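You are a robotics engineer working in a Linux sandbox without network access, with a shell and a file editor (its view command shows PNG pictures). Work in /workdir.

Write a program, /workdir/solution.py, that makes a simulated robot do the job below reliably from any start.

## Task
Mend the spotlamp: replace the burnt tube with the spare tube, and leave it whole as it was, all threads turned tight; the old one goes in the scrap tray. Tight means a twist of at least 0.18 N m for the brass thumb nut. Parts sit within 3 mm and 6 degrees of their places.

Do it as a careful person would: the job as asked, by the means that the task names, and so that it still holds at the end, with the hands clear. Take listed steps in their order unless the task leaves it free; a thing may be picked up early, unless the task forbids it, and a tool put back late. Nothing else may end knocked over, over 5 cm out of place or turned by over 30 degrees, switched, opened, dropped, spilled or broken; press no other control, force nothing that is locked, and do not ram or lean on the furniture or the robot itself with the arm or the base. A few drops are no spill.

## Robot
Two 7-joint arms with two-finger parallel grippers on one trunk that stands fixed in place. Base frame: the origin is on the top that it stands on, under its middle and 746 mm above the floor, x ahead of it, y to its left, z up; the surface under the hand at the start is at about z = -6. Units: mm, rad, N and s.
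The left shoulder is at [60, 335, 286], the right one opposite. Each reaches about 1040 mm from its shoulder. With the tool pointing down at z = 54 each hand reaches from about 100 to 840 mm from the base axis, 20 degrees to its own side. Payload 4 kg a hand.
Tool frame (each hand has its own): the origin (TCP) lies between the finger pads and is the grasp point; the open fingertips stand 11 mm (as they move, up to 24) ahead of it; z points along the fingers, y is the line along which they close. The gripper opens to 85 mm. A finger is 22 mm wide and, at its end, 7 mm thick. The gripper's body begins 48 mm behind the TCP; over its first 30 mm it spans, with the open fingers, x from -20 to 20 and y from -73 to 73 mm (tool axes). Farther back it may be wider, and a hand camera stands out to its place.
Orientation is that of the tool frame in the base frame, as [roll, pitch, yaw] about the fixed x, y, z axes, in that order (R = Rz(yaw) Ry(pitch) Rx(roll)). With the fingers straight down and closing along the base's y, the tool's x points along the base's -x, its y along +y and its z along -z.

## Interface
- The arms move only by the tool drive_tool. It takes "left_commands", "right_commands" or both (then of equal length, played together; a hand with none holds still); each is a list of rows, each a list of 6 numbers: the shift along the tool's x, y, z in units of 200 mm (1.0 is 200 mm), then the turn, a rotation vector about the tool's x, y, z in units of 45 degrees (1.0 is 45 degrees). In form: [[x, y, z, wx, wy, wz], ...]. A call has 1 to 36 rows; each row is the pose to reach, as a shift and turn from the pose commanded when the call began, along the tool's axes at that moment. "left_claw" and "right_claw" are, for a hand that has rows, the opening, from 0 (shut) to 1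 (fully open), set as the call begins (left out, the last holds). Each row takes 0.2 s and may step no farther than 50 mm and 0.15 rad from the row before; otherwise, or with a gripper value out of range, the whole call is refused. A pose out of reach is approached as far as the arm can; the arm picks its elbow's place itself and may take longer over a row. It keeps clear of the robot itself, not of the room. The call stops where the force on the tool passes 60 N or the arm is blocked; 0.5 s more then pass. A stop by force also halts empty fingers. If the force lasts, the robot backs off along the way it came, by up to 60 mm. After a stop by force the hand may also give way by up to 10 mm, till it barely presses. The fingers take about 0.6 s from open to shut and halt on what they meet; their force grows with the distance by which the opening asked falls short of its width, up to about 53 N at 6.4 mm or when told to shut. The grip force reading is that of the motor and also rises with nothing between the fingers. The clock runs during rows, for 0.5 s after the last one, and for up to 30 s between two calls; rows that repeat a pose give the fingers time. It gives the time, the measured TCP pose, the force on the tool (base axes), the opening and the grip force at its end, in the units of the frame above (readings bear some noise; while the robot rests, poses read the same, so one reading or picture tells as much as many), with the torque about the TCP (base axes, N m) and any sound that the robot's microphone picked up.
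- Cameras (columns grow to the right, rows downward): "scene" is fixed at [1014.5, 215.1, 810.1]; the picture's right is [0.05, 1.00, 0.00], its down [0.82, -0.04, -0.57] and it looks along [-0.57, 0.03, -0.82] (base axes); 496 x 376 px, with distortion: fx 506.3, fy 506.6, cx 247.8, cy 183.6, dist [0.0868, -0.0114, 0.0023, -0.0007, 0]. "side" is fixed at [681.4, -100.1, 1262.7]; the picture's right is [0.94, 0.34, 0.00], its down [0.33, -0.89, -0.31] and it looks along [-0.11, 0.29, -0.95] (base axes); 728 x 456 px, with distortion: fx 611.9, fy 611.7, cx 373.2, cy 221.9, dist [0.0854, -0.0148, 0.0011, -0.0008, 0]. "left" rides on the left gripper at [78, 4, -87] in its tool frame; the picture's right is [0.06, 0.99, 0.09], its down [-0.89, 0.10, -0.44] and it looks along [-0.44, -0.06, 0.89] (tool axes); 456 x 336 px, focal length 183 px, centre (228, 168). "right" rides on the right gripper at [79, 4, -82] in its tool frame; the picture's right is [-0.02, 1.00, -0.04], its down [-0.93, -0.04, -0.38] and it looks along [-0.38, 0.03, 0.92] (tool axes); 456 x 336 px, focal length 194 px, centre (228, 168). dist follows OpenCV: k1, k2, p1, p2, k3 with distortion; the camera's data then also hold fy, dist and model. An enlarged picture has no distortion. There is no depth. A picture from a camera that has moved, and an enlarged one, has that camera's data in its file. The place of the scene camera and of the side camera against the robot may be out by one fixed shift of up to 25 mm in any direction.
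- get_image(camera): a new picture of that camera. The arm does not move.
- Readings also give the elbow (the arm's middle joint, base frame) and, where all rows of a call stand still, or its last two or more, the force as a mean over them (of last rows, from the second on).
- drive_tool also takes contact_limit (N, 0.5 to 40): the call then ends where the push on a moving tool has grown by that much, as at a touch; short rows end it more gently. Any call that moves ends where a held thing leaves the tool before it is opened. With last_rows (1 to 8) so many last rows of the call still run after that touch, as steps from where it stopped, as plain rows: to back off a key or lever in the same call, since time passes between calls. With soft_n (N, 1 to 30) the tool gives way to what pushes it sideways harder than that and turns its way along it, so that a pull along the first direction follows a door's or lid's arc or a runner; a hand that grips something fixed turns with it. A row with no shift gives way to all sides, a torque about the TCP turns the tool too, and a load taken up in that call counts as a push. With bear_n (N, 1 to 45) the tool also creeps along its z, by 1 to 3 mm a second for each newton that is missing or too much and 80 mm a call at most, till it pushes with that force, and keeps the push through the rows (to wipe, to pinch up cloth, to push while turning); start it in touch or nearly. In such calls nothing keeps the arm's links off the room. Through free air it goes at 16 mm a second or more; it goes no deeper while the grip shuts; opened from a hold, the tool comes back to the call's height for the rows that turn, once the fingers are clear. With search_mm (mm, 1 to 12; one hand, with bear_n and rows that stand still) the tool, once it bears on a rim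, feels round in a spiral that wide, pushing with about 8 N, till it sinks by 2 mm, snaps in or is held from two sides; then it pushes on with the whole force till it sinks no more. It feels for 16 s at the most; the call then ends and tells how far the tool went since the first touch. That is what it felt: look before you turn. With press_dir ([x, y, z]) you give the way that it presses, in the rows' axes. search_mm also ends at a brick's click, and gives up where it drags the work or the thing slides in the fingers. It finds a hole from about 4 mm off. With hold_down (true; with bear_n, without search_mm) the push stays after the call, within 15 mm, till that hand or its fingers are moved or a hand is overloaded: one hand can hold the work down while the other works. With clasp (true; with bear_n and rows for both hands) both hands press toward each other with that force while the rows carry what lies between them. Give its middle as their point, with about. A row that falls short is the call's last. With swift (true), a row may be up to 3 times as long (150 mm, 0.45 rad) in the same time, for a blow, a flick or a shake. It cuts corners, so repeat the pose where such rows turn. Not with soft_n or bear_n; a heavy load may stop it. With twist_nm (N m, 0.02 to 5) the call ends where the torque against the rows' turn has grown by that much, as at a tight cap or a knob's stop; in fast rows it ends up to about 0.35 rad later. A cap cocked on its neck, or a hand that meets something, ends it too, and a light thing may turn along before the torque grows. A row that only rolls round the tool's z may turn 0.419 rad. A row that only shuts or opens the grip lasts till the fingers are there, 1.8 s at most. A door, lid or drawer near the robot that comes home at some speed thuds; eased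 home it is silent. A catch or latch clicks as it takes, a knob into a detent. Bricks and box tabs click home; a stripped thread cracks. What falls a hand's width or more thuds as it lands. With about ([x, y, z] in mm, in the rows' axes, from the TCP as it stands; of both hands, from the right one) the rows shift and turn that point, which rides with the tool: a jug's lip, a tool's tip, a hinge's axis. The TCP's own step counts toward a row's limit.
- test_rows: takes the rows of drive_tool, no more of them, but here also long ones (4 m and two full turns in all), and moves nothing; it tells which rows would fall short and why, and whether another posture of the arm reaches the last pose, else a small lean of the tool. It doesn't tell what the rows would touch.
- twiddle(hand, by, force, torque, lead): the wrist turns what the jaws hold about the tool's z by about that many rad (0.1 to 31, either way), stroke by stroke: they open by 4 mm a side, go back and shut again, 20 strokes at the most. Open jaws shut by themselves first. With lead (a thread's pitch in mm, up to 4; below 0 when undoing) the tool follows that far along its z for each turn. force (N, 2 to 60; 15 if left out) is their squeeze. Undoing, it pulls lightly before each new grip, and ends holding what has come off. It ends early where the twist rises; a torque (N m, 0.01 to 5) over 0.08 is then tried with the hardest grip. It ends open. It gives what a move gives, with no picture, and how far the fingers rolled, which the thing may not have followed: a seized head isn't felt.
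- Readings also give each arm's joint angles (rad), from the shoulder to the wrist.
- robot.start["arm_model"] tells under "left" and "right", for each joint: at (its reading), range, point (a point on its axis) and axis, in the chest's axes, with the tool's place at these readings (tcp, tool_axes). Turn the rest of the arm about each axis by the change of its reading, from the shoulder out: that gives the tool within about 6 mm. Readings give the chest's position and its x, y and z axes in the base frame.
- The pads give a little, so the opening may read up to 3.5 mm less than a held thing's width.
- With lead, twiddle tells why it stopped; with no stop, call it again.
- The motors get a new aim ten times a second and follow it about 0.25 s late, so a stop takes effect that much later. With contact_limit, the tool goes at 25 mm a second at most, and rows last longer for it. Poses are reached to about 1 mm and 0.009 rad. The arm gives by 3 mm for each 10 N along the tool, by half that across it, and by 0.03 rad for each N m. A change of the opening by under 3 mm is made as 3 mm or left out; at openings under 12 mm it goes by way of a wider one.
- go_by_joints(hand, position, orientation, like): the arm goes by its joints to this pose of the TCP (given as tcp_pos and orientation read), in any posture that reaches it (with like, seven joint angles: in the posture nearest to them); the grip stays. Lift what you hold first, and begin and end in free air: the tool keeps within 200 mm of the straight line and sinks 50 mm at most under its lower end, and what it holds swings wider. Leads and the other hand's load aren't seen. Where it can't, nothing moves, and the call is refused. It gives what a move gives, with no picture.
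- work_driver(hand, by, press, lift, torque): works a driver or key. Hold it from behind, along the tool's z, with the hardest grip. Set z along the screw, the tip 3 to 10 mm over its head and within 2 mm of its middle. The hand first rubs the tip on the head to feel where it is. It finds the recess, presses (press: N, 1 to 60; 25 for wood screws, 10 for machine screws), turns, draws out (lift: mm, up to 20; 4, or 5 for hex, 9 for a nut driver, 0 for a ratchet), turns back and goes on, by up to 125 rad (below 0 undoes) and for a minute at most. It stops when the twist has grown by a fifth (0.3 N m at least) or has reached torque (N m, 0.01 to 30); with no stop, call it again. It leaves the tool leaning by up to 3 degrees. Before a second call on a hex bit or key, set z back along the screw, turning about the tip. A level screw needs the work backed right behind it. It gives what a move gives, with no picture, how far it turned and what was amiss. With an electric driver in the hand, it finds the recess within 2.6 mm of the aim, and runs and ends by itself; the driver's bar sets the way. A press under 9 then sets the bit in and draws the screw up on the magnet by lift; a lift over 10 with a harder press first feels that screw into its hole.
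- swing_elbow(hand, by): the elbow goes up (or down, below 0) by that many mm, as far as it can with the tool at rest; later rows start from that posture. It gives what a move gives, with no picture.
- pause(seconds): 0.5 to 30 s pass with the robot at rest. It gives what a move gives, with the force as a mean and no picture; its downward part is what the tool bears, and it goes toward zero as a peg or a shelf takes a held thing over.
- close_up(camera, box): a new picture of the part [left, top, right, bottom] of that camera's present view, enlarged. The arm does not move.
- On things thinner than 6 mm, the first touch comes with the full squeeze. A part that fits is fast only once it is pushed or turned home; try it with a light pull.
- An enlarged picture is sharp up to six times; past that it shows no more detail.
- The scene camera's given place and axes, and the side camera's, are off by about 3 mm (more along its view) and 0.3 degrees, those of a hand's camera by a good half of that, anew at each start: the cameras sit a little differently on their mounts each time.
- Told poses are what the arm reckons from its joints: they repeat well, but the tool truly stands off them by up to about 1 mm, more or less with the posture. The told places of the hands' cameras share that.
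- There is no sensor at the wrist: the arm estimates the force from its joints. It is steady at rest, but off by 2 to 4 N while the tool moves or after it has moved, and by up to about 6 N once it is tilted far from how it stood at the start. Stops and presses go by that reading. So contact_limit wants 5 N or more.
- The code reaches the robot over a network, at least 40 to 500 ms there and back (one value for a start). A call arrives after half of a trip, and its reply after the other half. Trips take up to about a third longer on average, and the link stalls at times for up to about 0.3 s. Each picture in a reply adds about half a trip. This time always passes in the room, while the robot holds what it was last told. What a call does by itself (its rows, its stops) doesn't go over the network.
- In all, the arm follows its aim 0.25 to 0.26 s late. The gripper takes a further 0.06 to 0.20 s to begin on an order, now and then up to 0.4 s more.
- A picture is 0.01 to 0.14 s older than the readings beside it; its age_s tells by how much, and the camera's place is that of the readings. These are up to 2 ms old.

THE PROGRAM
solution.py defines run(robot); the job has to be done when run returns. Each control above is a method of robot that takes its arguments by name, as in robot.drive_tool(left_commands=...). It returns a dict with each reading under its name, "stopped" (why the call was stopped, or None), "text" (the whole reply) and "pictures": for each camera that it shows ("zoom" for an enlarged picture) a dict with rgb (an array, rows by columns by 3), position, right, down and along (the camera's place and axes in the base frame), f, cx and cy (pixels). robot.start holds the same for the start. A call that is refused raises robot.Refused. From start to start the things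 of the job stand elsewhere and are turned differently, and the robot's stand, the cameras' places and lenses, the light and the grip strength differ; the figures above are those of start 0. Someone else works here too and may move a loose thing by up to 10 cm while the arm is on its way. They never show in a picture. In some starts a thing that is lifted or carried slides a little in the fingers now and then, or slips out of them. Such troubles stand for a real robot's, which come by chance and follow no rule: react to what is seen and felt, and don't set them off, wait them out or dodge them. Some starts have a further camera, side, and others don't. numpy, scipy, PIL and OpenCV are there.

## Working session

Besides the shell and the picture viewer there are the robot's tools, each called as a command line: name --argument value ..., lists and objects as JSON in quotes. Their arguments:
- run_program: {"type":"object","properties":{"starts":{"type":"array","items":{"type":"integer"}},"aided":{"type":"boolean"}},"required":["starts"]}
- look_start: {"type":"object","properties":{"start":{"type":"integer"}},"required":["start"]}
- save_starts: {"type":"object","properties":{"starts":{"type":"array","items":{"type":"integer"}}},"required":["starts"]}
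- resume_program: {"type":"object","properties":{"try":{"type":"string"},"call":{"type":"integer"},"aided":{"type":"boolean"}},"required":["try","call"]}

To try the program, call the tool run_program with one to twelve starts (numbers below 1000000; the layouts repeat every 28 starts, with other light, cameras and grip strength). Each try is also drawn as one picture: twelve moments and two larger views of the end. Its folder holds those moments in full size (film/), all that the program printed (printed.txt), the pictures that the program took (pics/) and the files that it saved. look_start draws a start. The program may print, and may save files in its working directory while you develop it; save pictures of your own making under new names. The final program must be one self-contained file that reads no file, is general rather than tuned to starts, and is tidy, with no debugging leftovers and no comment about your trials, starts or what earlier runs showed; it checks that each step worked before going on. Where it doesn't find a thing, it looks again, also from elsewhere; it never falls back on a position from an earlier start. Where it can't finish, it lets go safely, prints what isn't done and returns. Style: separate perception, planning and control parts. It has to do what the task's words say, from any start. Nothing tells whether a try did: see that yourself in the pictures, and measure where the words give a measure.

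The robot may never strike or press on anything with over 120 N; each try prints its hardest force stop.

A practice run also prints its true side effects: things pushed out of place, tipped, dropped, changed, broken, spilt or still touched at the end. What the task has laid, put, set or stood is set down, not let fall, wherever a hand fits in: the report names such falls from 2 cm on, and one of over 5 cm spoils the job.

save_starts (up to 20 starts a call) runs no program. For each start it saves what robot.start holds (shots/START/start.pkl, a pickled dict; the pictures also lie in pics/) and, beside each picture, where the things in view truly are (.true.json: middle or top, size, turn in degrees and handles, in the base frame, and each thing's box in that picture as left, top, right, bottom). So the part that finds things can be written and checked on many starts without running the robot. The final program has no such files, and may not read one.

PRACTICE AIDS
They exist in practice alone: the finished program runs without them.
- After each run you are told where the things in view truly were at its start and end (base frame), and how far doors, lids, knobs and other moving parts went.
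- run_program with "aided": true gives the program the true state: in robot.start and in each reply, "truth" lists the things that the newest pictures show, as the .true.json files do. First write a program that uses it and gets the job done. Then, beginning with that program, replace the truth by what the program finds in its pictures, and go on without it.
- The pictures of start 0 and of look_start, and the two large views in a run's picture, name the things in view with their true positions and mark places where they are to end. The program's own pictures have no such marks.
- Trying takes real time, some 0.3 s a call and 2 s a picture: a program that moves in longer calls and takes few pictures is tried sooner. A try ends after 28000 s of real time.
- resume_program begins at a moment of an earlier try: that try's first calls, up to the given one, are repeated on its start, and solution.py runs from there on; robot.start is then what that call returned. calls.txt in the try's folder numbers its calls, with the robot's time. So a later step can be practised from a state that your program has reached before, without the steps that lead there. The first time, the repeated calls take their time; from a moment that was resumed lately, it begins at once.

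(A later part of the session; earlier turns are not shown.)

```bash
cd /workdir && sed -n 530,800p src/h_job.py
```

```text
    def stand_over(self, nut, least_rise=0.):
        """Set the open hand upright round a nut on its stud, with its wrist clear of the stops."""
        fitter, hand = self.fitter, self.fitter.hand
        lowest = (fitter.seat_of(nut, NUT_SEAT) * grip_on(NUT, fitter.scale, 0.)).p[2]
        point = at_height(nut.pose.p, np.clip(hand.pose.p[2], lowest + least_rise, lowest + THREAD + 2))
        upright = Pose(point, tool_axes(hand.heading + np.clip(hand.wrist, -2.2, 2.2) - hand.wrist))
        hand.travel(upright)
        hand.trim(upright, [(0, 0, 20), (0, 0, -40)], 0.6, 5)

    def spin_nut(self, nut, by, twist):
        """Turn a nut by finger strokes. Returns whether they met that twist, and how far they turned."""
        fitter = self.fitter
        self.stand_over(nut)
        ended, rolled = fitter.hand.twiddle(by, twist)
        nut.raised = np.clip(nut.raised - rolled * PITCH / (2 * np.pi), 0, THREAD + 2)
        if "nothing" in ended or "left the" in ended:
            fitter.busy, nut.fitted = nut, False
            raise Trouble(f"the {nut.name} has left the fingers")
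        if apart(fitter.hand.pose.p, nut.pose.p) > 4.5:   # the strokes give way sideways, and a light lamp goes along
            fitter.set_lamp(fitter.lamp.shifted(fitter.hand.pose.p - nut.pose.p))
            nut.pose = fitter.seat_of(nut)
        return "torque asked for" in ended, rolled

    def try_nut(self, nut, way, twist, turns):
        """Try a nut by short turns: does it hold against that twist, drag the lamp along, or give?"""
        self.watch_lamp(nut)
        for _ in range(turns):
            if self.spin_nut(nut, 0.15 * way, twist)[0]:
                return "holds"
            if self.lamp_follows(nut):
                self.bearing = max(self.bearing, 10)
                return "drags"
        return "gives"

    def lamp_follows(self, nut):
        return abs(self.watch_lamp(nut) or 0.) > 0.045

    def run_nut(self, nut, way):
        """Spin a free nut along its thread. Returns whether it came to where it turns no further."""
        gone = 0.
        for _ in range(24):
            met, rolled = self.spin_nut(nut, 16. * way, self.running_twist)
            gone += abs(rolled)
            if self.fitter.holds(NUT) or gone > 80:
                break
            stuck = met and abs(rolled) < 0.15
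            if met and way < 0 and (self.lamp_follows(nut) or stuck and nut.raised > 2.5):
                return True
            if stuck:
                if self.try_nut(nut, way, SEATED_TWIST, 3) != "gives":
                    return True
                self.running_twist = min(self.running_twist + 0.01, 0.08)
        return False

    def watch_lamp(self, nut):
        """From the hand round a nut, see how far the lamp has turned about its stud. None if it does not show."""
        fitter, hand = self.fitter, self.fitter.hand
        seat, stud, views = fitter.seat_of(self.grille), vec(*nut.seat, 0) * fitter.scale, [hand.look()]

        def best(starts, reach):
            fits = (fit_shape(GRILLE.shape, start, fitter.scale, views, (4, 4, 1, 0.01, 0.01, 0.1), reach, stud)
                    for start in starts)
            return max(fits, key=lambda f: f.support + f.snugness - apart(f.pose(stud), hand.pose.p) / 120)

        fit = best([seat.turned(angle * UP, seat(stud)) for angle in np.linspace(-0.5, 0.5, 21)], 5.)
        fit = best([fit.pose.shifted(offset) for offset in product((0, -5, 5), (0, -5, 5), (0,))], 2.5)
        trace("watch", GRILLE, seat, fit, fit.snugness, views)  # DEV
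        if fit.support < 0.56:
            return None
        fitter.set_lamp(fit.pose)
        nut.pose = fitter.seat_of(nut)
        return wrap(fit.pose.yaw - seat.yaw)

    def wrench_nut(self, nut, way):
        """Give a seated nut a hard turn, bearing down as much as the lamp needs to stay put. Returns how far it got."""
        hand, turned, slid, slip = self.fitter.hand, 0., 0., 0.
        self.stand_over(nut, 3.)
        hand.set_fingers(0)
        while turned < HARD_TURN and slid < 0.2:
            if self.bearing and (slip > 0.04 or not turned):
                hand.drive([STILL] * 6, bear_n=self.bearing)
                self.watch_lamp(nut)
            hand.roll(0.1 * way, 0.03)
            slip = abs(self.watch_lamp(nut) or 0.)
            turned, slid = turned + 0.1 - slip, slid + slip
            if slip > 0.04:
                self.bearing = min(self.bearing + 7, 26)
        hand.ease()
        trace("wrench", turned, slid, self.bearing)  # DEV
        return turned

    def measure_rise(self, nut):
        """Leave a nut on its stud and see, from aslant and from above, how far it stands over the grille."""
        fitter = self.fitter
        fitter.back_off()
        nut.pose = fitter.seat_of(nut)
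        views = fitter.pictures_of(NUT, nut.pose) + fitter.locate(nut)
        pose = recognise(NUT, nut.pose, fitter.scale, views, (3, 3, 4) + (FIXED,) * 3, least=0.6) or nut.pose
        nut.raised = np.clip(pose.p[2] - fitter.seat_of(nut, NUT_SEAT).p[2], 0, THREAD + 2)
        trace("raised", nut.raised)  # DEV

    def free_nut(self, nut):
        """A nut that was let go at the very end of its thread binds; a turn in and out in one grip frees it."""
        hand = self.fitter.hand
        hand.travel(Pose(hand.pose.p, tool_axes(hand.heading - hand.wrist - 1.2)))
        hand.set_fingers(0)
        self.watch_lamp(nut)
        for by in [0.4] * 3 + [-0.4] * 11:
            hand.roll(by)
            slid = self.watch_lamp(nut)
            if slid is None or abs(slid) > 0.12 or abs(hand.twist) > MOST_TWIST:
                return hand.set_fingers(hand.opening + 10)

    def undo_nut(self, nut):
        fitter = self.fitter
        if not nut.fitted:
            return
        self.grasp_nut(nut)
        for _ in range(7):
            if fitter.holds(NUT) or not self.run_nut(nut, -1):
                break
            if nut.raised < 2.5:
                self.wrench_nut(nut, -1)
            else:
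                self.free_nut(nut)
        if not fitter.holds(NUT):
            self.measure_rise(nut)
            raise Trouble(f"the {nut.name} did not come off")
        fitter.lift(nut, grip_on(NUT, fitter.scale, 0.).inverse())
        seat = fitter.seat_of(self.grille)
        grille = recognise(GRILLE, seat, fitter.scale, fitter.pictures_of(GRILLE, seat))
        if grille is not None and grille(vec(*nut.seat, 0))[2] > seat.p[2] + 5 and grille.tilt > 0.025:
            fitter.put_down_here()
            fitter.busy, nut.fitted = None, True
            raise Trouble(f"the lamp comes up with the {nut.name}")
        fitter.lay_aside()

    def lift_off(self, plate):
        fitter = self.fitter
        if plate.fitted:
            if plate is self.retainer:   # it goes on top of the grille, which saves room
                fitter.locate(self.grille)
                under = self.grille.pose
                plate.aside = level(at_height(under.p, fitter.table + GRILLE.top * fitter.scale), under.yaw)
            if plate is self.grille:
                self.place_lamp()
            else:
                self.locate_lamp()
            fitter.take(plate, fitter.grip_for(plate, plate.aside or fitter.seat_of(plate)))
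            fitter.lay_aside()

    def scrap_burnt(self):
        fitter, burnt, tray = self.fitter, self.burnt, self.tray

        def bed():
            height = fitter.table + (TRAY_FLOOR + TUBE_RADIUS) * fitter.scale
            return level(at_height(tray.pose.p, height), tray.pose.yaw)

        if burnt.fitted:
            views = self.locate_lamp()
            seat = burnt_seat(fitter.lamp, fitter.scale, views)
            if seat is None:
                raise Trouble("none of the tubes looks burnt")
            burnt.seat = self.spare.seat = (0., seat)
            burnt.pose = fitter.seat_of(burnt)
        else:
            fitter.locate(burnt)
        fitter.take(burnt, fitter.grip_for(burnt, bed()))
        fitter.locate(tray)
        if not fitter.set_down(bed()):
            raise Trouble("something is in the way in the scrap tray")
        burnt.pose = bed()
        fitter.locate(burnt)
        fitter.locate(tray)
        ends = bed().inverse()(burnt.pose(BURNT.corners() * fitter.scale)) / fitter.scale
        if (np.abs(ends) > (TRAY_X + 3, TRAY_Y + 3, 11)).any():
            raise Trouble("the burnt tube does not lie in the scrap tray")
        fitter.busy = None

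    def lower_into(self, tool, above, span):
        """From just over what it must pass, lower the held part till it bears. Returns how far short that is."""
        fitter, hand = self.fitter, self.fitter.hand
        hand.travel(tool.shifted(above * UP), stride=5)
        hand.trim(tool.shifted(above * UP), fitter.held([(span, 0, 0), (-span, 0, 0)]), 0.4)
        return fitter.press_on(tool, -UP, 5., 2.)

    def check_seated(self, part):
        """Let go of a part that feels home, and see that it is."""
        fitter = self.fitter
        fitter.let_go(2.5 if part.kind.tubular else 6.)
        fitter.locate(part)
        ends = vec(part.kind.half[0], 0, 0) * [[1], [-1]] if part.kind.tubular else part.kind.corners()
        off = norm(part.pose.facing(fitter.lamp.R[:, 0])(ends) - fitter.seat_of(part)(ends), axis=1).max()
        trace("off", off)  # DEV
        if off > 2.8:
            raise Trouble(f"the {part.name} lies {off:.0f} mm off its seat")
        fitter.busy, part.fitted = None, True

    def fit_spare(self):
        fitter, spare = self.fitter, self.spare
        fitter.locate(spare)
        fitter.take(spare, fitter.grip_for(spare, fitter.seat_of(spare)))
        self.locate_lamp()
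        above = (BLOCK_TOP - SEAT_Z + TUBE_RADIUS) * fitter.scale + 2
        for nudge in (0., -0.7, 0.7):
            fitter.bring_over(fitter.seat_of(spare), above + 40)
            views = fitter.pictures_of(HOUSING, fitter.lamp)
            lamp = recognise(HOUSING, fitter.lamp, fitter.scale, views, least=0.55)
            if lamp is None:
                raise Trouble("the lamp has been moved")
            fitter.lamp = lamp
            goal = fitter.seat_of(spare).shifted(nudge * lamp.R[:, 0])
            if self.lower_into(fitter.bench.choose_put(SPARE, fitter.held, goal, lamp)[0], above, TUBE_HALF) < 2.5:
                return self.check_seated(spare)
            fitter.lift(spare, fitter.held)
        raise Trouble("the spare tube does not go into its seat")

    def put_back(self, plate):
        """Lower a plate over the studs. They are measured with the hand turned as it will be, so its errors cancel."""
        fitter = self.fitter
        fitter.locate(plate)
        grip = fitter.grip_for(plate, fitter.seat_of(plate))
        self.locate_lamp([(fitter.seat_of(plate) * grip).yaw])
        goal, above = fitter.seat_of(plate), (STUD_TOP - plate.kind.seat) * fitter.scale + 2.5
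        fitter.take(plate, grip)
        for nudge in (0 * EY, EY, -EY, EX, -EX):
            tool = fitter.bring_over(goal.shifted(1.3 * goal.R @ nudge), above + 24)
            if abs(self.lower_into(tool, above, STUD_X)) < 2.5:
                return self.check_seated(plate)
            fitter.lift(plate, fitter.held)
        raise Trouble(f"the {plate.name} does not go onto the studs")

    def start_nut(self, nut):
        """Set a nut on its stud, so far that the threads meet."""
        fitter, hand = self.fitter, self.fitter.hand
        self.place_lamp()
        nut.pose = level(at_height(nut.pose.p, fitter.table), 0.)
        fitter.locate(nut)
        fitter.take(nut, fitter.grip_for(nut, fitter.seat_of(nut)))
        for slant in (0., 0.2, 0., 0.35):
            fitter.go_over(fitter.seat_of(nut, STUD_TOP).p, 150, slant=slant)
            lamp = fitter.measure_studs(nut.seat[:1])
            if lamp is None:
                self.locate_lamp()
                continue
            fitter.lamp = lamp
            tool = fitter.bring_over(fitter.seat_of(nut, STUD_TOP - NUT_PILOT), NUT_PILOT + 26)
            if NUT_PILOT - 2 < self.lower_into(tool, NUT_PILOT + 2.5, 0.) < NUT_PILOT + 4:
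                hand.drive([STILL] * 2, bear_n=8, search_mm=3)
            short = hand.pose.p[2] - tool.p[2]
            if fitter.holds(NUT) and -2.5 < short <= NUT_PILOT - 2:
                nut.fitted, nut.raised, nut.pose = True, THREAD + min(short, 1), hand.pose * fitter.held
                fitter.busy = fitter.held = None
                return hand.ease()
            fitter.lift(nut, fitter.held)
        raise Trouble(f"the {nut.name} does not go onto its stud")

    def tighten_nut(self, nut):
        """Tighten a seated nut to the most that the pads will pass on, or by a hard turn if the lamp would follow."""
        for twist, turns in zip(TIGHT_TWISTS, (4, 2, 3)):
            outcome = "drags" if self.bearing else self.try_nut(nut, 1, twist, turns)
            if outcome != "gives":
                return outcome == "holds" or self.wrench_nut(nut, 1) > HARD_TURN / 2 or self.bearing > 20
        return False

    def do_up_nut(self, nut):
        """Screw a nut down from the start of its thread, tighten it and see that it lies on the grille."""
        if nut.raised > 2.5:
            self.undo_nut(nut)
        if nut.fitted:
```

```bash
cd /workdir && sed -n 1,88p src/c_shapes.py; n=$(grep -n "== step 8" runs/046_start121/log.txt | head -1 | cut -d: -f1); m=$(grep -n "== step 10" runs/046_start121/log.txt | head -1 | cut -d: -f1); sed -n "$n,${m}p" runs/046_start121/log.txt | grep -v "^[0-9]* drive r 2 " | cut -c1-200
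```

```text
# ======================================================================================
# Perception: the lamp's parts. x runs from stud to stud; one scale factor sizes them all.
# ======================================================================================

STUD_X, STUD_TOP, STUD_RADIUS, HOLE_RADIUS = 86.7, 81., 2.6, 3.5
PLATE_X, BASE_X, BASE_Y, BLOCK_TOP, HANDLE_TOP = 96.3, 98., 56., 48.5, 27.6
SEAT_Y, SEAT_Z = (-32.2, 0., 32.2), 39.5
TUBE_RADIUS, TUBE_HALF, BAND_X = 7.4, 72., 49.2
NUT_RADIUS, NUT_HEIGHT, NUT_SEAT, PITCH = 11.5, 14.9, 69.7, 1.
TRAY_X, TRAY_Y, TRAY_TOP, TRAY_FLOOR = 88.8, 42., 27., 3.5
BOARD_WIDTH, BOARD_HEIGHT = 480., 305.   # the most that a standing leaflet measures


def plate_shape(half_width, window, foot, top):
    shape = Shape()
    shape.walls((-PLATE_X, -half_width, foot), (PLATE_X, half_width, top), crease=True)
    shape.walls((-window[0], -window[1], foot), (*window, top), inward=True, crease=True, foot=top - foot > 8)
    for s in (-1, 1):
        shape.ring((s * STUD_X, 0, top), HOLE_RADIUS)
        shape.solid((s * window[0], -half_width, foot), (s * PLATE_X, half_width, top))
        shape.solid((-PLATE_X, s * window[1], foot), (PLATE_X, s * half_width, top))
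    return shape


def screen_shape():
    shape = plate_shape(52, (63.5, 45), 0, 6)
    for low, high in ((52, 56.7), (-56.7, -52)):
        shape.walls((-14.5, low, 0), (14.5, high, 22), foot=False)
        shape.solid((-14.5, low, 0), (14.5, high, 22))
    return shape


def grille_shape(foot=0.):
    shape = plate_shape(50.4, (65.8, 45), foot, foot + 4.2)
    shape.walls((-26, -3.4, foot + 20.7), (26, 3.4, foot + HANDLE_TOP))
    shape.solid((-26, -3.4, foot + 20.7), (26, 3.4, foot + HANDLE_TOP))
    for x in np.linspace(-52.3, 52.3, 8):
        shape.rod((x, -42, foot + 2.4), (x, 42, foot + 2.4), 1., 10)
    return shape


def add_studs(shape, foot):
    for x in (-STUD_X, STUD_X):
        shape.rod((x, 0, foot + 2), (x, 0, STUD_TOP - 2), STUD_RADIUS, 12)
        shape.ring((x, 0, STUD_TOP - 0.8), STUD_RADIUS, other_face=1, crease=False)
        shape.ring((x, 0, STUD_TOP), STUD_RADIUS - 0.75)
    return shape


def tube_shape(rings):
    shape = Shape()
    shape.rod((-54, 0, 0), (54, 0, 0), TUBE_RADIUS, 30)
    for s in (-1, 1):
        for x in rings:
            shape.ring((s * x, 0, 0), TUBE_RADIUS - 0.15, EX, face=1, other_face=1)
        shape.ring((s * 63.8, 0, 0), TUBE_RADIUS - 0.15, EX, face=s * EX, other_face=1, crease=False)
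    return shape


def housing_shape():
    shape = Shape()
    for s in (-1, 1):
        low, high = sorted((s * 64.6, s * 92.8))
        shape.walls((low, -46.3, 24), (high, 46.3, BLOCK_TOP), foot=False, crease=True)
        shape.solid((low, -46.3, 24), (high, 46.3, BLOCK_TOP))
        shape.line((-62, s * 47.7, 24.5), (62, s * 47.7, 24.5))
    shape.walls((-BASE_X, -BASE_Y, 0.8), (BASE_X, BASE_Y, 24.5))
    return add_studs(shape, BLOCK_TOP + 5)


def nut_shape():
    shape = Shape()
    shape.ring((0, 0, NUT_HEIGHT - 0.2), 3., count=48)
    shape.ring((0, 0, NUT_HEIGHT - 0.7), NUT_RADIUS, count=60, other_face=1, crease=False)
    shape.ring((0, 0, 3.8), NUT_RADIUS, count=60, face=-UP, other_face=1, crease=False)
    return shape


def tray_shape():
    shape = Shape()
    for s in (-1, 1):
        shape.line((8 - TRAY_X, s * TRAY_Y, TRAY_TOP), (TRAY_X - 8, s * TRAY_Y, TRAY_TOP))
        for start, end in ((8 - TRAY_Y, TRAY_Y - 9), (9 - TRAY_Y, TRAY_Y - 8)):
            shape.line((s * TRAY_X, start, TRAY_TOP), (s * TRAY_X, end, TRAY_TOP))
    return shape


def colour_masks(rgb, view):
== step 8 put_back ['tube retainer'] call 258
259 drive r 11 {'right_': 1.0} t 938.5 [273.3, -276.1, 99.6] h-44.6 [-0.1  0.4] F [0.1, 1.7, 1.0] Tz -0.02 w 85.2 g 0.1 j -0.951 j1 0.6 e696  
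  * #49 recognise RETAINER [ 265.1  -270.3   -18.64] yaw -37.9 tilt 11.5 d [ -8.13  -1.5  -17.36] sup 0.22 col 0.21 ('TRUE', [325.0, -266.0, 5.0], -39.0, 0, -1.0)
262 drive r 10 {'right_': 1.0} t 943.8 [262.7, -275.7, 182.4] h16.0 [ 0.1 -0.5] F [1.3, 0.9, -0.6] Tz -0.15 w 85.2 g 0.1 j 0.017 j1 0.6 e706  
  * rated [(np.float64(1.32), array([ 324., -266.,   -2.])), (np.float64(0.7), array([ 350., -288.,   -5.])), (np.float64(0.61), array([ 329., -245.,   -6.]))]
267 drive r 10 {'right_': 1.0} t 949.2 [381.5, -311.9, 122.7] h-38.7 [-0.1  0.4] F [-0.2, -0.7, 1.8] Tz -0.02 w 85.2 g 0.1 j -0.621 j1 0.3 e684  
  * #50 recognise RETAINER [ 324.5  -266.01   -1.15] yaw 141.4 tilt 0.2 d [ 0.12 -0.36  0.64] sup 0.94 col 0.98 ('TRUE', [325.0, -266.0, 5.0], -39.0, 0, -1.0)
  * LOST tube retainer calls 11 off 0.500
270 drive r 8 {'right_': 1.0} t 952.8 [449.4, -182.6, 132.9] h-37.8 [ 0.2 -0.4] F [-0.1, -0.4, 0.4] Tz -0.08 w 85.2 g 0.0 j -0.92 j1 0.8 e661  
  * #51 recognise HOUSING [ 447.03 -182.43   -5.35] yaw -37.8 tilt 0.0 d [-0.12 -0.06  0.05] sup 0.94 col 0.98 ('TRUE', [447.0, -182.0, 35.0], -38.0, 0, -6.0)
  * #52 studs STUDS [ 446.4  -181.96   -5.26] yaw -37.8 tilt 0.0 d [-0.79 -0.02 -0.01] sup 0.91 col 0.59 ('TRUE', [447.0, -182.0, 35.0], -38.0, 0, -6.0)
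275 drive r 10 {'right_': 0.26} t 957.9 [293.4, -304.2, 57.2] h-38.7 [-0.1  0.2] F [0.2, 0.0, 0.6] Tz -0.03 w 22.4 g 0.0 j -0.579 j1 0.3 e673  
  * #53 recognise RETAINER [ 324.74 -266.09   -0.47] yaw -38.6 tilt 0.2 d [0.23 0.09 0.68] sup 0.99 col 0.97 ('TRUE', [325.0, -266.0, 5.0], -39.0, 0, -1.0)
279 drive r 9 {'contac': 6.5} t 962.8 [295.8, -303.5, 23.9] h-38.7 [-0.2  1.6] F [0.9, 0.4, -0.2] Tz 0.15 w 22.4 g 0.0 j -0.559 j1 0.3 e646  
  * short -0.327 [1.38 0.27]
282 drive r 3 {'right_': 0.0} t 967.1 [294.7, -304.0, 24.2] h-38.7 [0.2 1.5] F [0.5, -0.5, 0.2] Tz 0.04 w 8.4 g 77.7 j -0.548 j1 0.3 e647  
283 drive r 5 {'contac': 10} t 968.9 [294.0, -304.0, 46.6] h-38.6 [0.2 1.5] F [-1.5, 0.3, -0.8] Tz -0.05 w 8.4 g 77.9 j -0.564 j1 0.3 e665  
284 drive r 15  t 972.8 [417.5, -220.1, 127.3] h-38.2 [-0.   1.2] F [1.2, -1.8, 0.6] Tz 0.14 w 8.4 g 77.7 j -0.838 j1 0.7 e670  
  * #54 recognise RETAINER [ 447.07 -182.06  101.55] yaw -38.3 tilt 0.2 d [ 0.06 -0.1  -0.4 ] sup 0.99 col 0.95 ('TRUE', [447.0, -182.0, 107.0], -38.0, 0, 101.0)
  * held [0.07 0.1  0.4 ] [0.11 0.01 0.14]
287 drive r 7  t 976.1 [417.7, -220.3, 103.9] h-37.6 [-0.1  1.5] F [0.8, -1.3, 0.2] Tz 0.08 w 8.4 g 77.9 j -0.819 j1 0.7 e661  
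293 drive r 26 {'contac': 6.5} t 988.1 [417.6, -220.2, 68.5] h-37.7 [0.2 1.4] F [0.6, -0.2, 0.9] Tz 0.06 w 8.4 g 77.4 j -0.791 j1 0.7 e646 STOP stopped in row 25 (right hand): touch 
  * short -0.703 [0.37 0.04]
294 drive r 3 {'right_': 0.24} t 989.7 [417.8, -220.0, 68.4] h-37.7 [-0.2  1.5] F [0.7, 0.2, 0.5] Tz 0.06 w 20.4 g 0.1 j -0.801 j1 0.7 e645  
295 drive r 5  t 991.5 [417.6, -220.3, 98.9] h-37.7 [-0.2  1.5] F [-0.2, 0.3, -0.8] Tz -0.07 w 20.4 g 0.1 j -0.819 j1 0.7 e659  
296 drive r 6 {'right_': 1.0} t 993.5 [448.1, -181.7, 142.7] h-37.8 [-0.   0.3] F [-0.9, -1.4, 0.8] Tz -0.15 w 85.2 g 0.0 j -0.913 j1 0.9 e663  
  * #55 recognise RETAINER [ 447.24 -181.75   43.66] yaw -37.8 tilt 0.1 d [0.34 0.35 0.86] sup 0.98 col 0.98 ('TRUE', [447.0, -182.0, 49.0], -38.0, 0, 43.0)
  * off 0.993
== step 9 put_back ['filter screen'] call 298
299 drive r 22 {'right_': 1.0} t 1000.0 [177.5, -187.0, 86.8] h91.7 [-5.7  4.1] F [-0.5, 0.9, 1.6] Tz -0.08 w 85.2 g 0.0 j 0.422 j1 1.5 e687  
  * #56 recognise SCREEN [ 169.7  -196.69   -1.82] yaw -89.0 tilt 4.3 d [-0.12 -1.05  3.9 ] sup 0.11 col 0.00 ('TRUE', [170.0, -114.0, 6.0], -113.0, 0, -6.0)
302 drive r 9 {'right_': 1.0} t 1005.0 [164.3, -204.0, 178.2] h51.1 [ 0.1 -0. ] F [0.7, -0.9, -1.4] Tz -0.01 w 85.2 g 0.1 j 0.152 j1 1.3 e701  
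  * rated [(np.float64(1.38), array([ 170., -114.,   -5.])), (np.float64(0.43), array([ 252., -209.,   -5.])), (np.float64(0.41), array([ 264., -219.,   -5.]))]
307 drive r 6 {'right_': 1.0} t 1009.7 [189.9, -64.3, 89.9] h67.2 [-0.1 -0. ] F [1.2, -1.0, 1.0] Tz -0.01 w 85.2 g 0.0 j -0.305 j1 1.9 e673  
  * #57 recognise SCREEN [ 170.38 -114.22   -5.77] yaw 67.1 tilt 0.4 d [ 0.06  0.11 -1.14] sup 0.98 col 0.98 ('TRUE', [170.0, -114.0, 6.0], -113.0, 0, -6.0)
  * LOST filter screen calls 11 off 0.240
310 drive r 15 {'right_': 1.0} t 1014.8 [446.2, -181.6, 143.7] h142.4 [0.1 0.2] F [0.5, -0.1, -0.8] Tz -0.12 w 85.2 g 0.1 j 1.456 j1 0.1 e611  
  * #58 recognise RETAINER [ 447.41 -182.19   43.48] yaw -37.8 tilt 0.3 d [0.94 0.43 0.11] sup 0.99 col 0.98 ('TRUE', [447.0, -182.0, 49.0], -38.0, 0, 43.0)
  * #59 studs STUDS [ 447.75 -182.72   -5.25] yaw -38.1 tilt 0.0 d [ 0.6 -0.2  0. ] sup 0.91 col 0.61 ('TRUE', [447.0, -182.0, 35.0], -38.0, 0, -6.0)
315 drive r 15 {'right_': 0.22} t 1020.9 [219.9, -135.2, 58.1] h67.2 [ 0.4 -0.6] F [-0.2, -0.7, 1.9] Tz -0.04 w 19.2 g 0.0 j -0.433 j1 1.4 e664  
  * #60 recognise SCREEN [ 170.54 -114.33   -5.64] yaw -112.9 tilt 0.4 d [0.04 0.2  0.13] sup 1.00 col 0.97 ('TRUE', [170.0, -114.0, 6.0], -113.0, 0, -6.0)
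318 drive r 8 {'contac': 6.5} t 1024.4 [220.1, -134.5, 26.8] h67.3 [ 0.4 -0.6] F [1.1, 0.2, 1.8] Tz -0.05 w 19.2 g 0.1 j -0.559 j1 1.6 e646  
  * short -0.021 [-0.33  1.05]
321 drive r 3 {'right_': 0.0} t 1028.7 [220.5, -135.4, 27.0] h67.2 [-0. -0.] F [0.8, 1.2, 0.2] Tz -0.08 w 4.8 g 74.8 j -0.541 j1 1.6 e645  
322 drive r 5 {'contac': 10} t 1030.5 [220.6, -136.1, 49.2] h67.1 [ 0.1 -0.1] F [-0.3, 0.9, -2.1] Tz -0.07 w 4.8 g 74.4 j -0.452 j1 1.4 e658  
323 drive r 23  t 1036.0 [481.2, -139.9, 134.1] h141.5 [-0.1 -0.2] F [-1.3, 0.5, -0.2] Tz 0.0 w 4.8 g 74.7 j 1.414 j1 0.3 e589  
  * #61 recognise SCREEN [ 447.63 -182.09  101.8 ] yaw -38.2 tilt 1.0 d [0.01 0.47 0.52] sup 0.92 col 0.96 ('TRUE', [447.0, -182.0, 112.0], -38.0, 0, 100.0)
  * held [-0.01  0.46 -0.52] [-0.79 -0.12 -0.4 ]
326 drive r 7  t 1039.5 [481.5, -139.8, 110.2] h142.0 [-1.1  0.5] F [0.5, -0.8, -0.1] Tz 0.07 w 4.8 g 74.4 j 1.396 j1 0.3 e577  
328 drive r 21 {'contac': 6.5} t 1044.5 [481.9, -139.8, 91.9] h141.7 [-1.3  0.2] F [-0.2, 0.1, -0.5] Tz -0.17 w 4.8 g 74.8 j 1.354 j1 0.3 e568 STOP stopped in row 14 (right hand): touch 
329 drive r 12 {'contac': 6.5} t 1046.5 [481.6, -139.2, 91.3] h141.7 [-1.2  0.4] F [0.3, 0.9, -1.4] Tz -0.11 w 4.8 g 74.1 j 1.36 j1 0.3 e567 STOP stopped in row 6 (right hand): touch 
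  * short 5.228 [0.   0.84]
330 drive r 5 {'contac': 10} t 1048.3 [481.9, -139.9, 113.7] h141.7 [-0.7  0.3] F [0.1, 0.1, -0.9] Tz 0.04 w 4.8 g 75.1 j 1.389 j1 0.3 e578  
331 drive r 5  t 1050.1 [482.3, -139.1, 133.5] h141.2 [-1.1  0.4] F [-0.2, -0.6, -0.6] Tz -0.06 w 4.8 g 75.1 j 1.405 j1 0.3 e586  
  * #62 recognise SCREEN [ 447.46 -181.72  102.34] yaw -39.0 tilt 0.9 d [-0.59 -0.45 -0.01] sup 0.94 col 0.96 ('TRUE', [447.0, -181.0, 113.0], -39.0, 1, 100.0)
  * held [ 0.59 -0.45  0.01] [ 0.58 -0.24  0.55]
334 drive r 7  t 1053.4 [482.5, -138.9, 110.4] h142.2 [-0.4  0.1] F [0.2, 0.3, 1.5] Tz -0.06 w 4.8 g 74.7 j 1.396 j1 0.3 e577  
335 drive r 21 {'contac': 6.5} t 1057.7 [482.3, -139.7, 87.1] h142.2 [0.  0.1] F [-1.4, 0.7, 3.1] Tz -0.02 w 4.8 g 74.6 j 1.375 j1 0.3 e567 STOP stopped in row 17 (right hand): touch 
  * short 0.468 [-0.35 -0.66]
336 drive r 3 {'right_': 0.2} t 1059.4 [482.5, -138.4, 87.1] h142.2 [0.  0.1] F [-0.9, 0.0, 2.7] Tz 0.12 w 16.8 g 0.1 j 1.374 j1 0.3 e567  
337 drive r 6  t 1061.4 [482.5, -138.5, 117.5] h142.2 [0.  0.1] F [-1.3, -0.5, 0.7] Tz -0.02 w 16.8 g 0.1 j 1.412 j1 0.3 e580  
338 drive r 24 {'right_': 1.0} t 1067.0 [453.0, -178.8, 148.1] h-23.2 [-0.   0.1] F [0.5, 0.6, -0.8] Tz 0.03 w 84.8 g 0.1 j -0.902 j1 0.6 e662  
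339 drive r 4 {'right_': 1.0} t 1068.7 [449.7, -183.0, 149.8] h-37.8 [-0.1  0.2] F [1.5, -0.1, -0.4] Tz -0.05 w 84.8 g 0.0 j -1.11 j1 0.6 e664  
  * #63 recognise SCREEN [ 448.41 -182.38   54.93] yaw -37.8 tilt 0.2 d [ 0.13 -0.05  0.03] sup 0.98 col 0.98 ('TRUE', [448.0, -182.0, 66.0], -38.0, 0, 54.0)
  * off 1.513
== step 10 put_back ['safety grille'] call 341
```

```bash
cd /workdir && python3 dev/lib2.py 046_start121 65 69 82 96 && python3 -c "
from PIL import Image;print(Image.open('/workdir/view/a.png').size)"
```

```text
(1824, 672)
```

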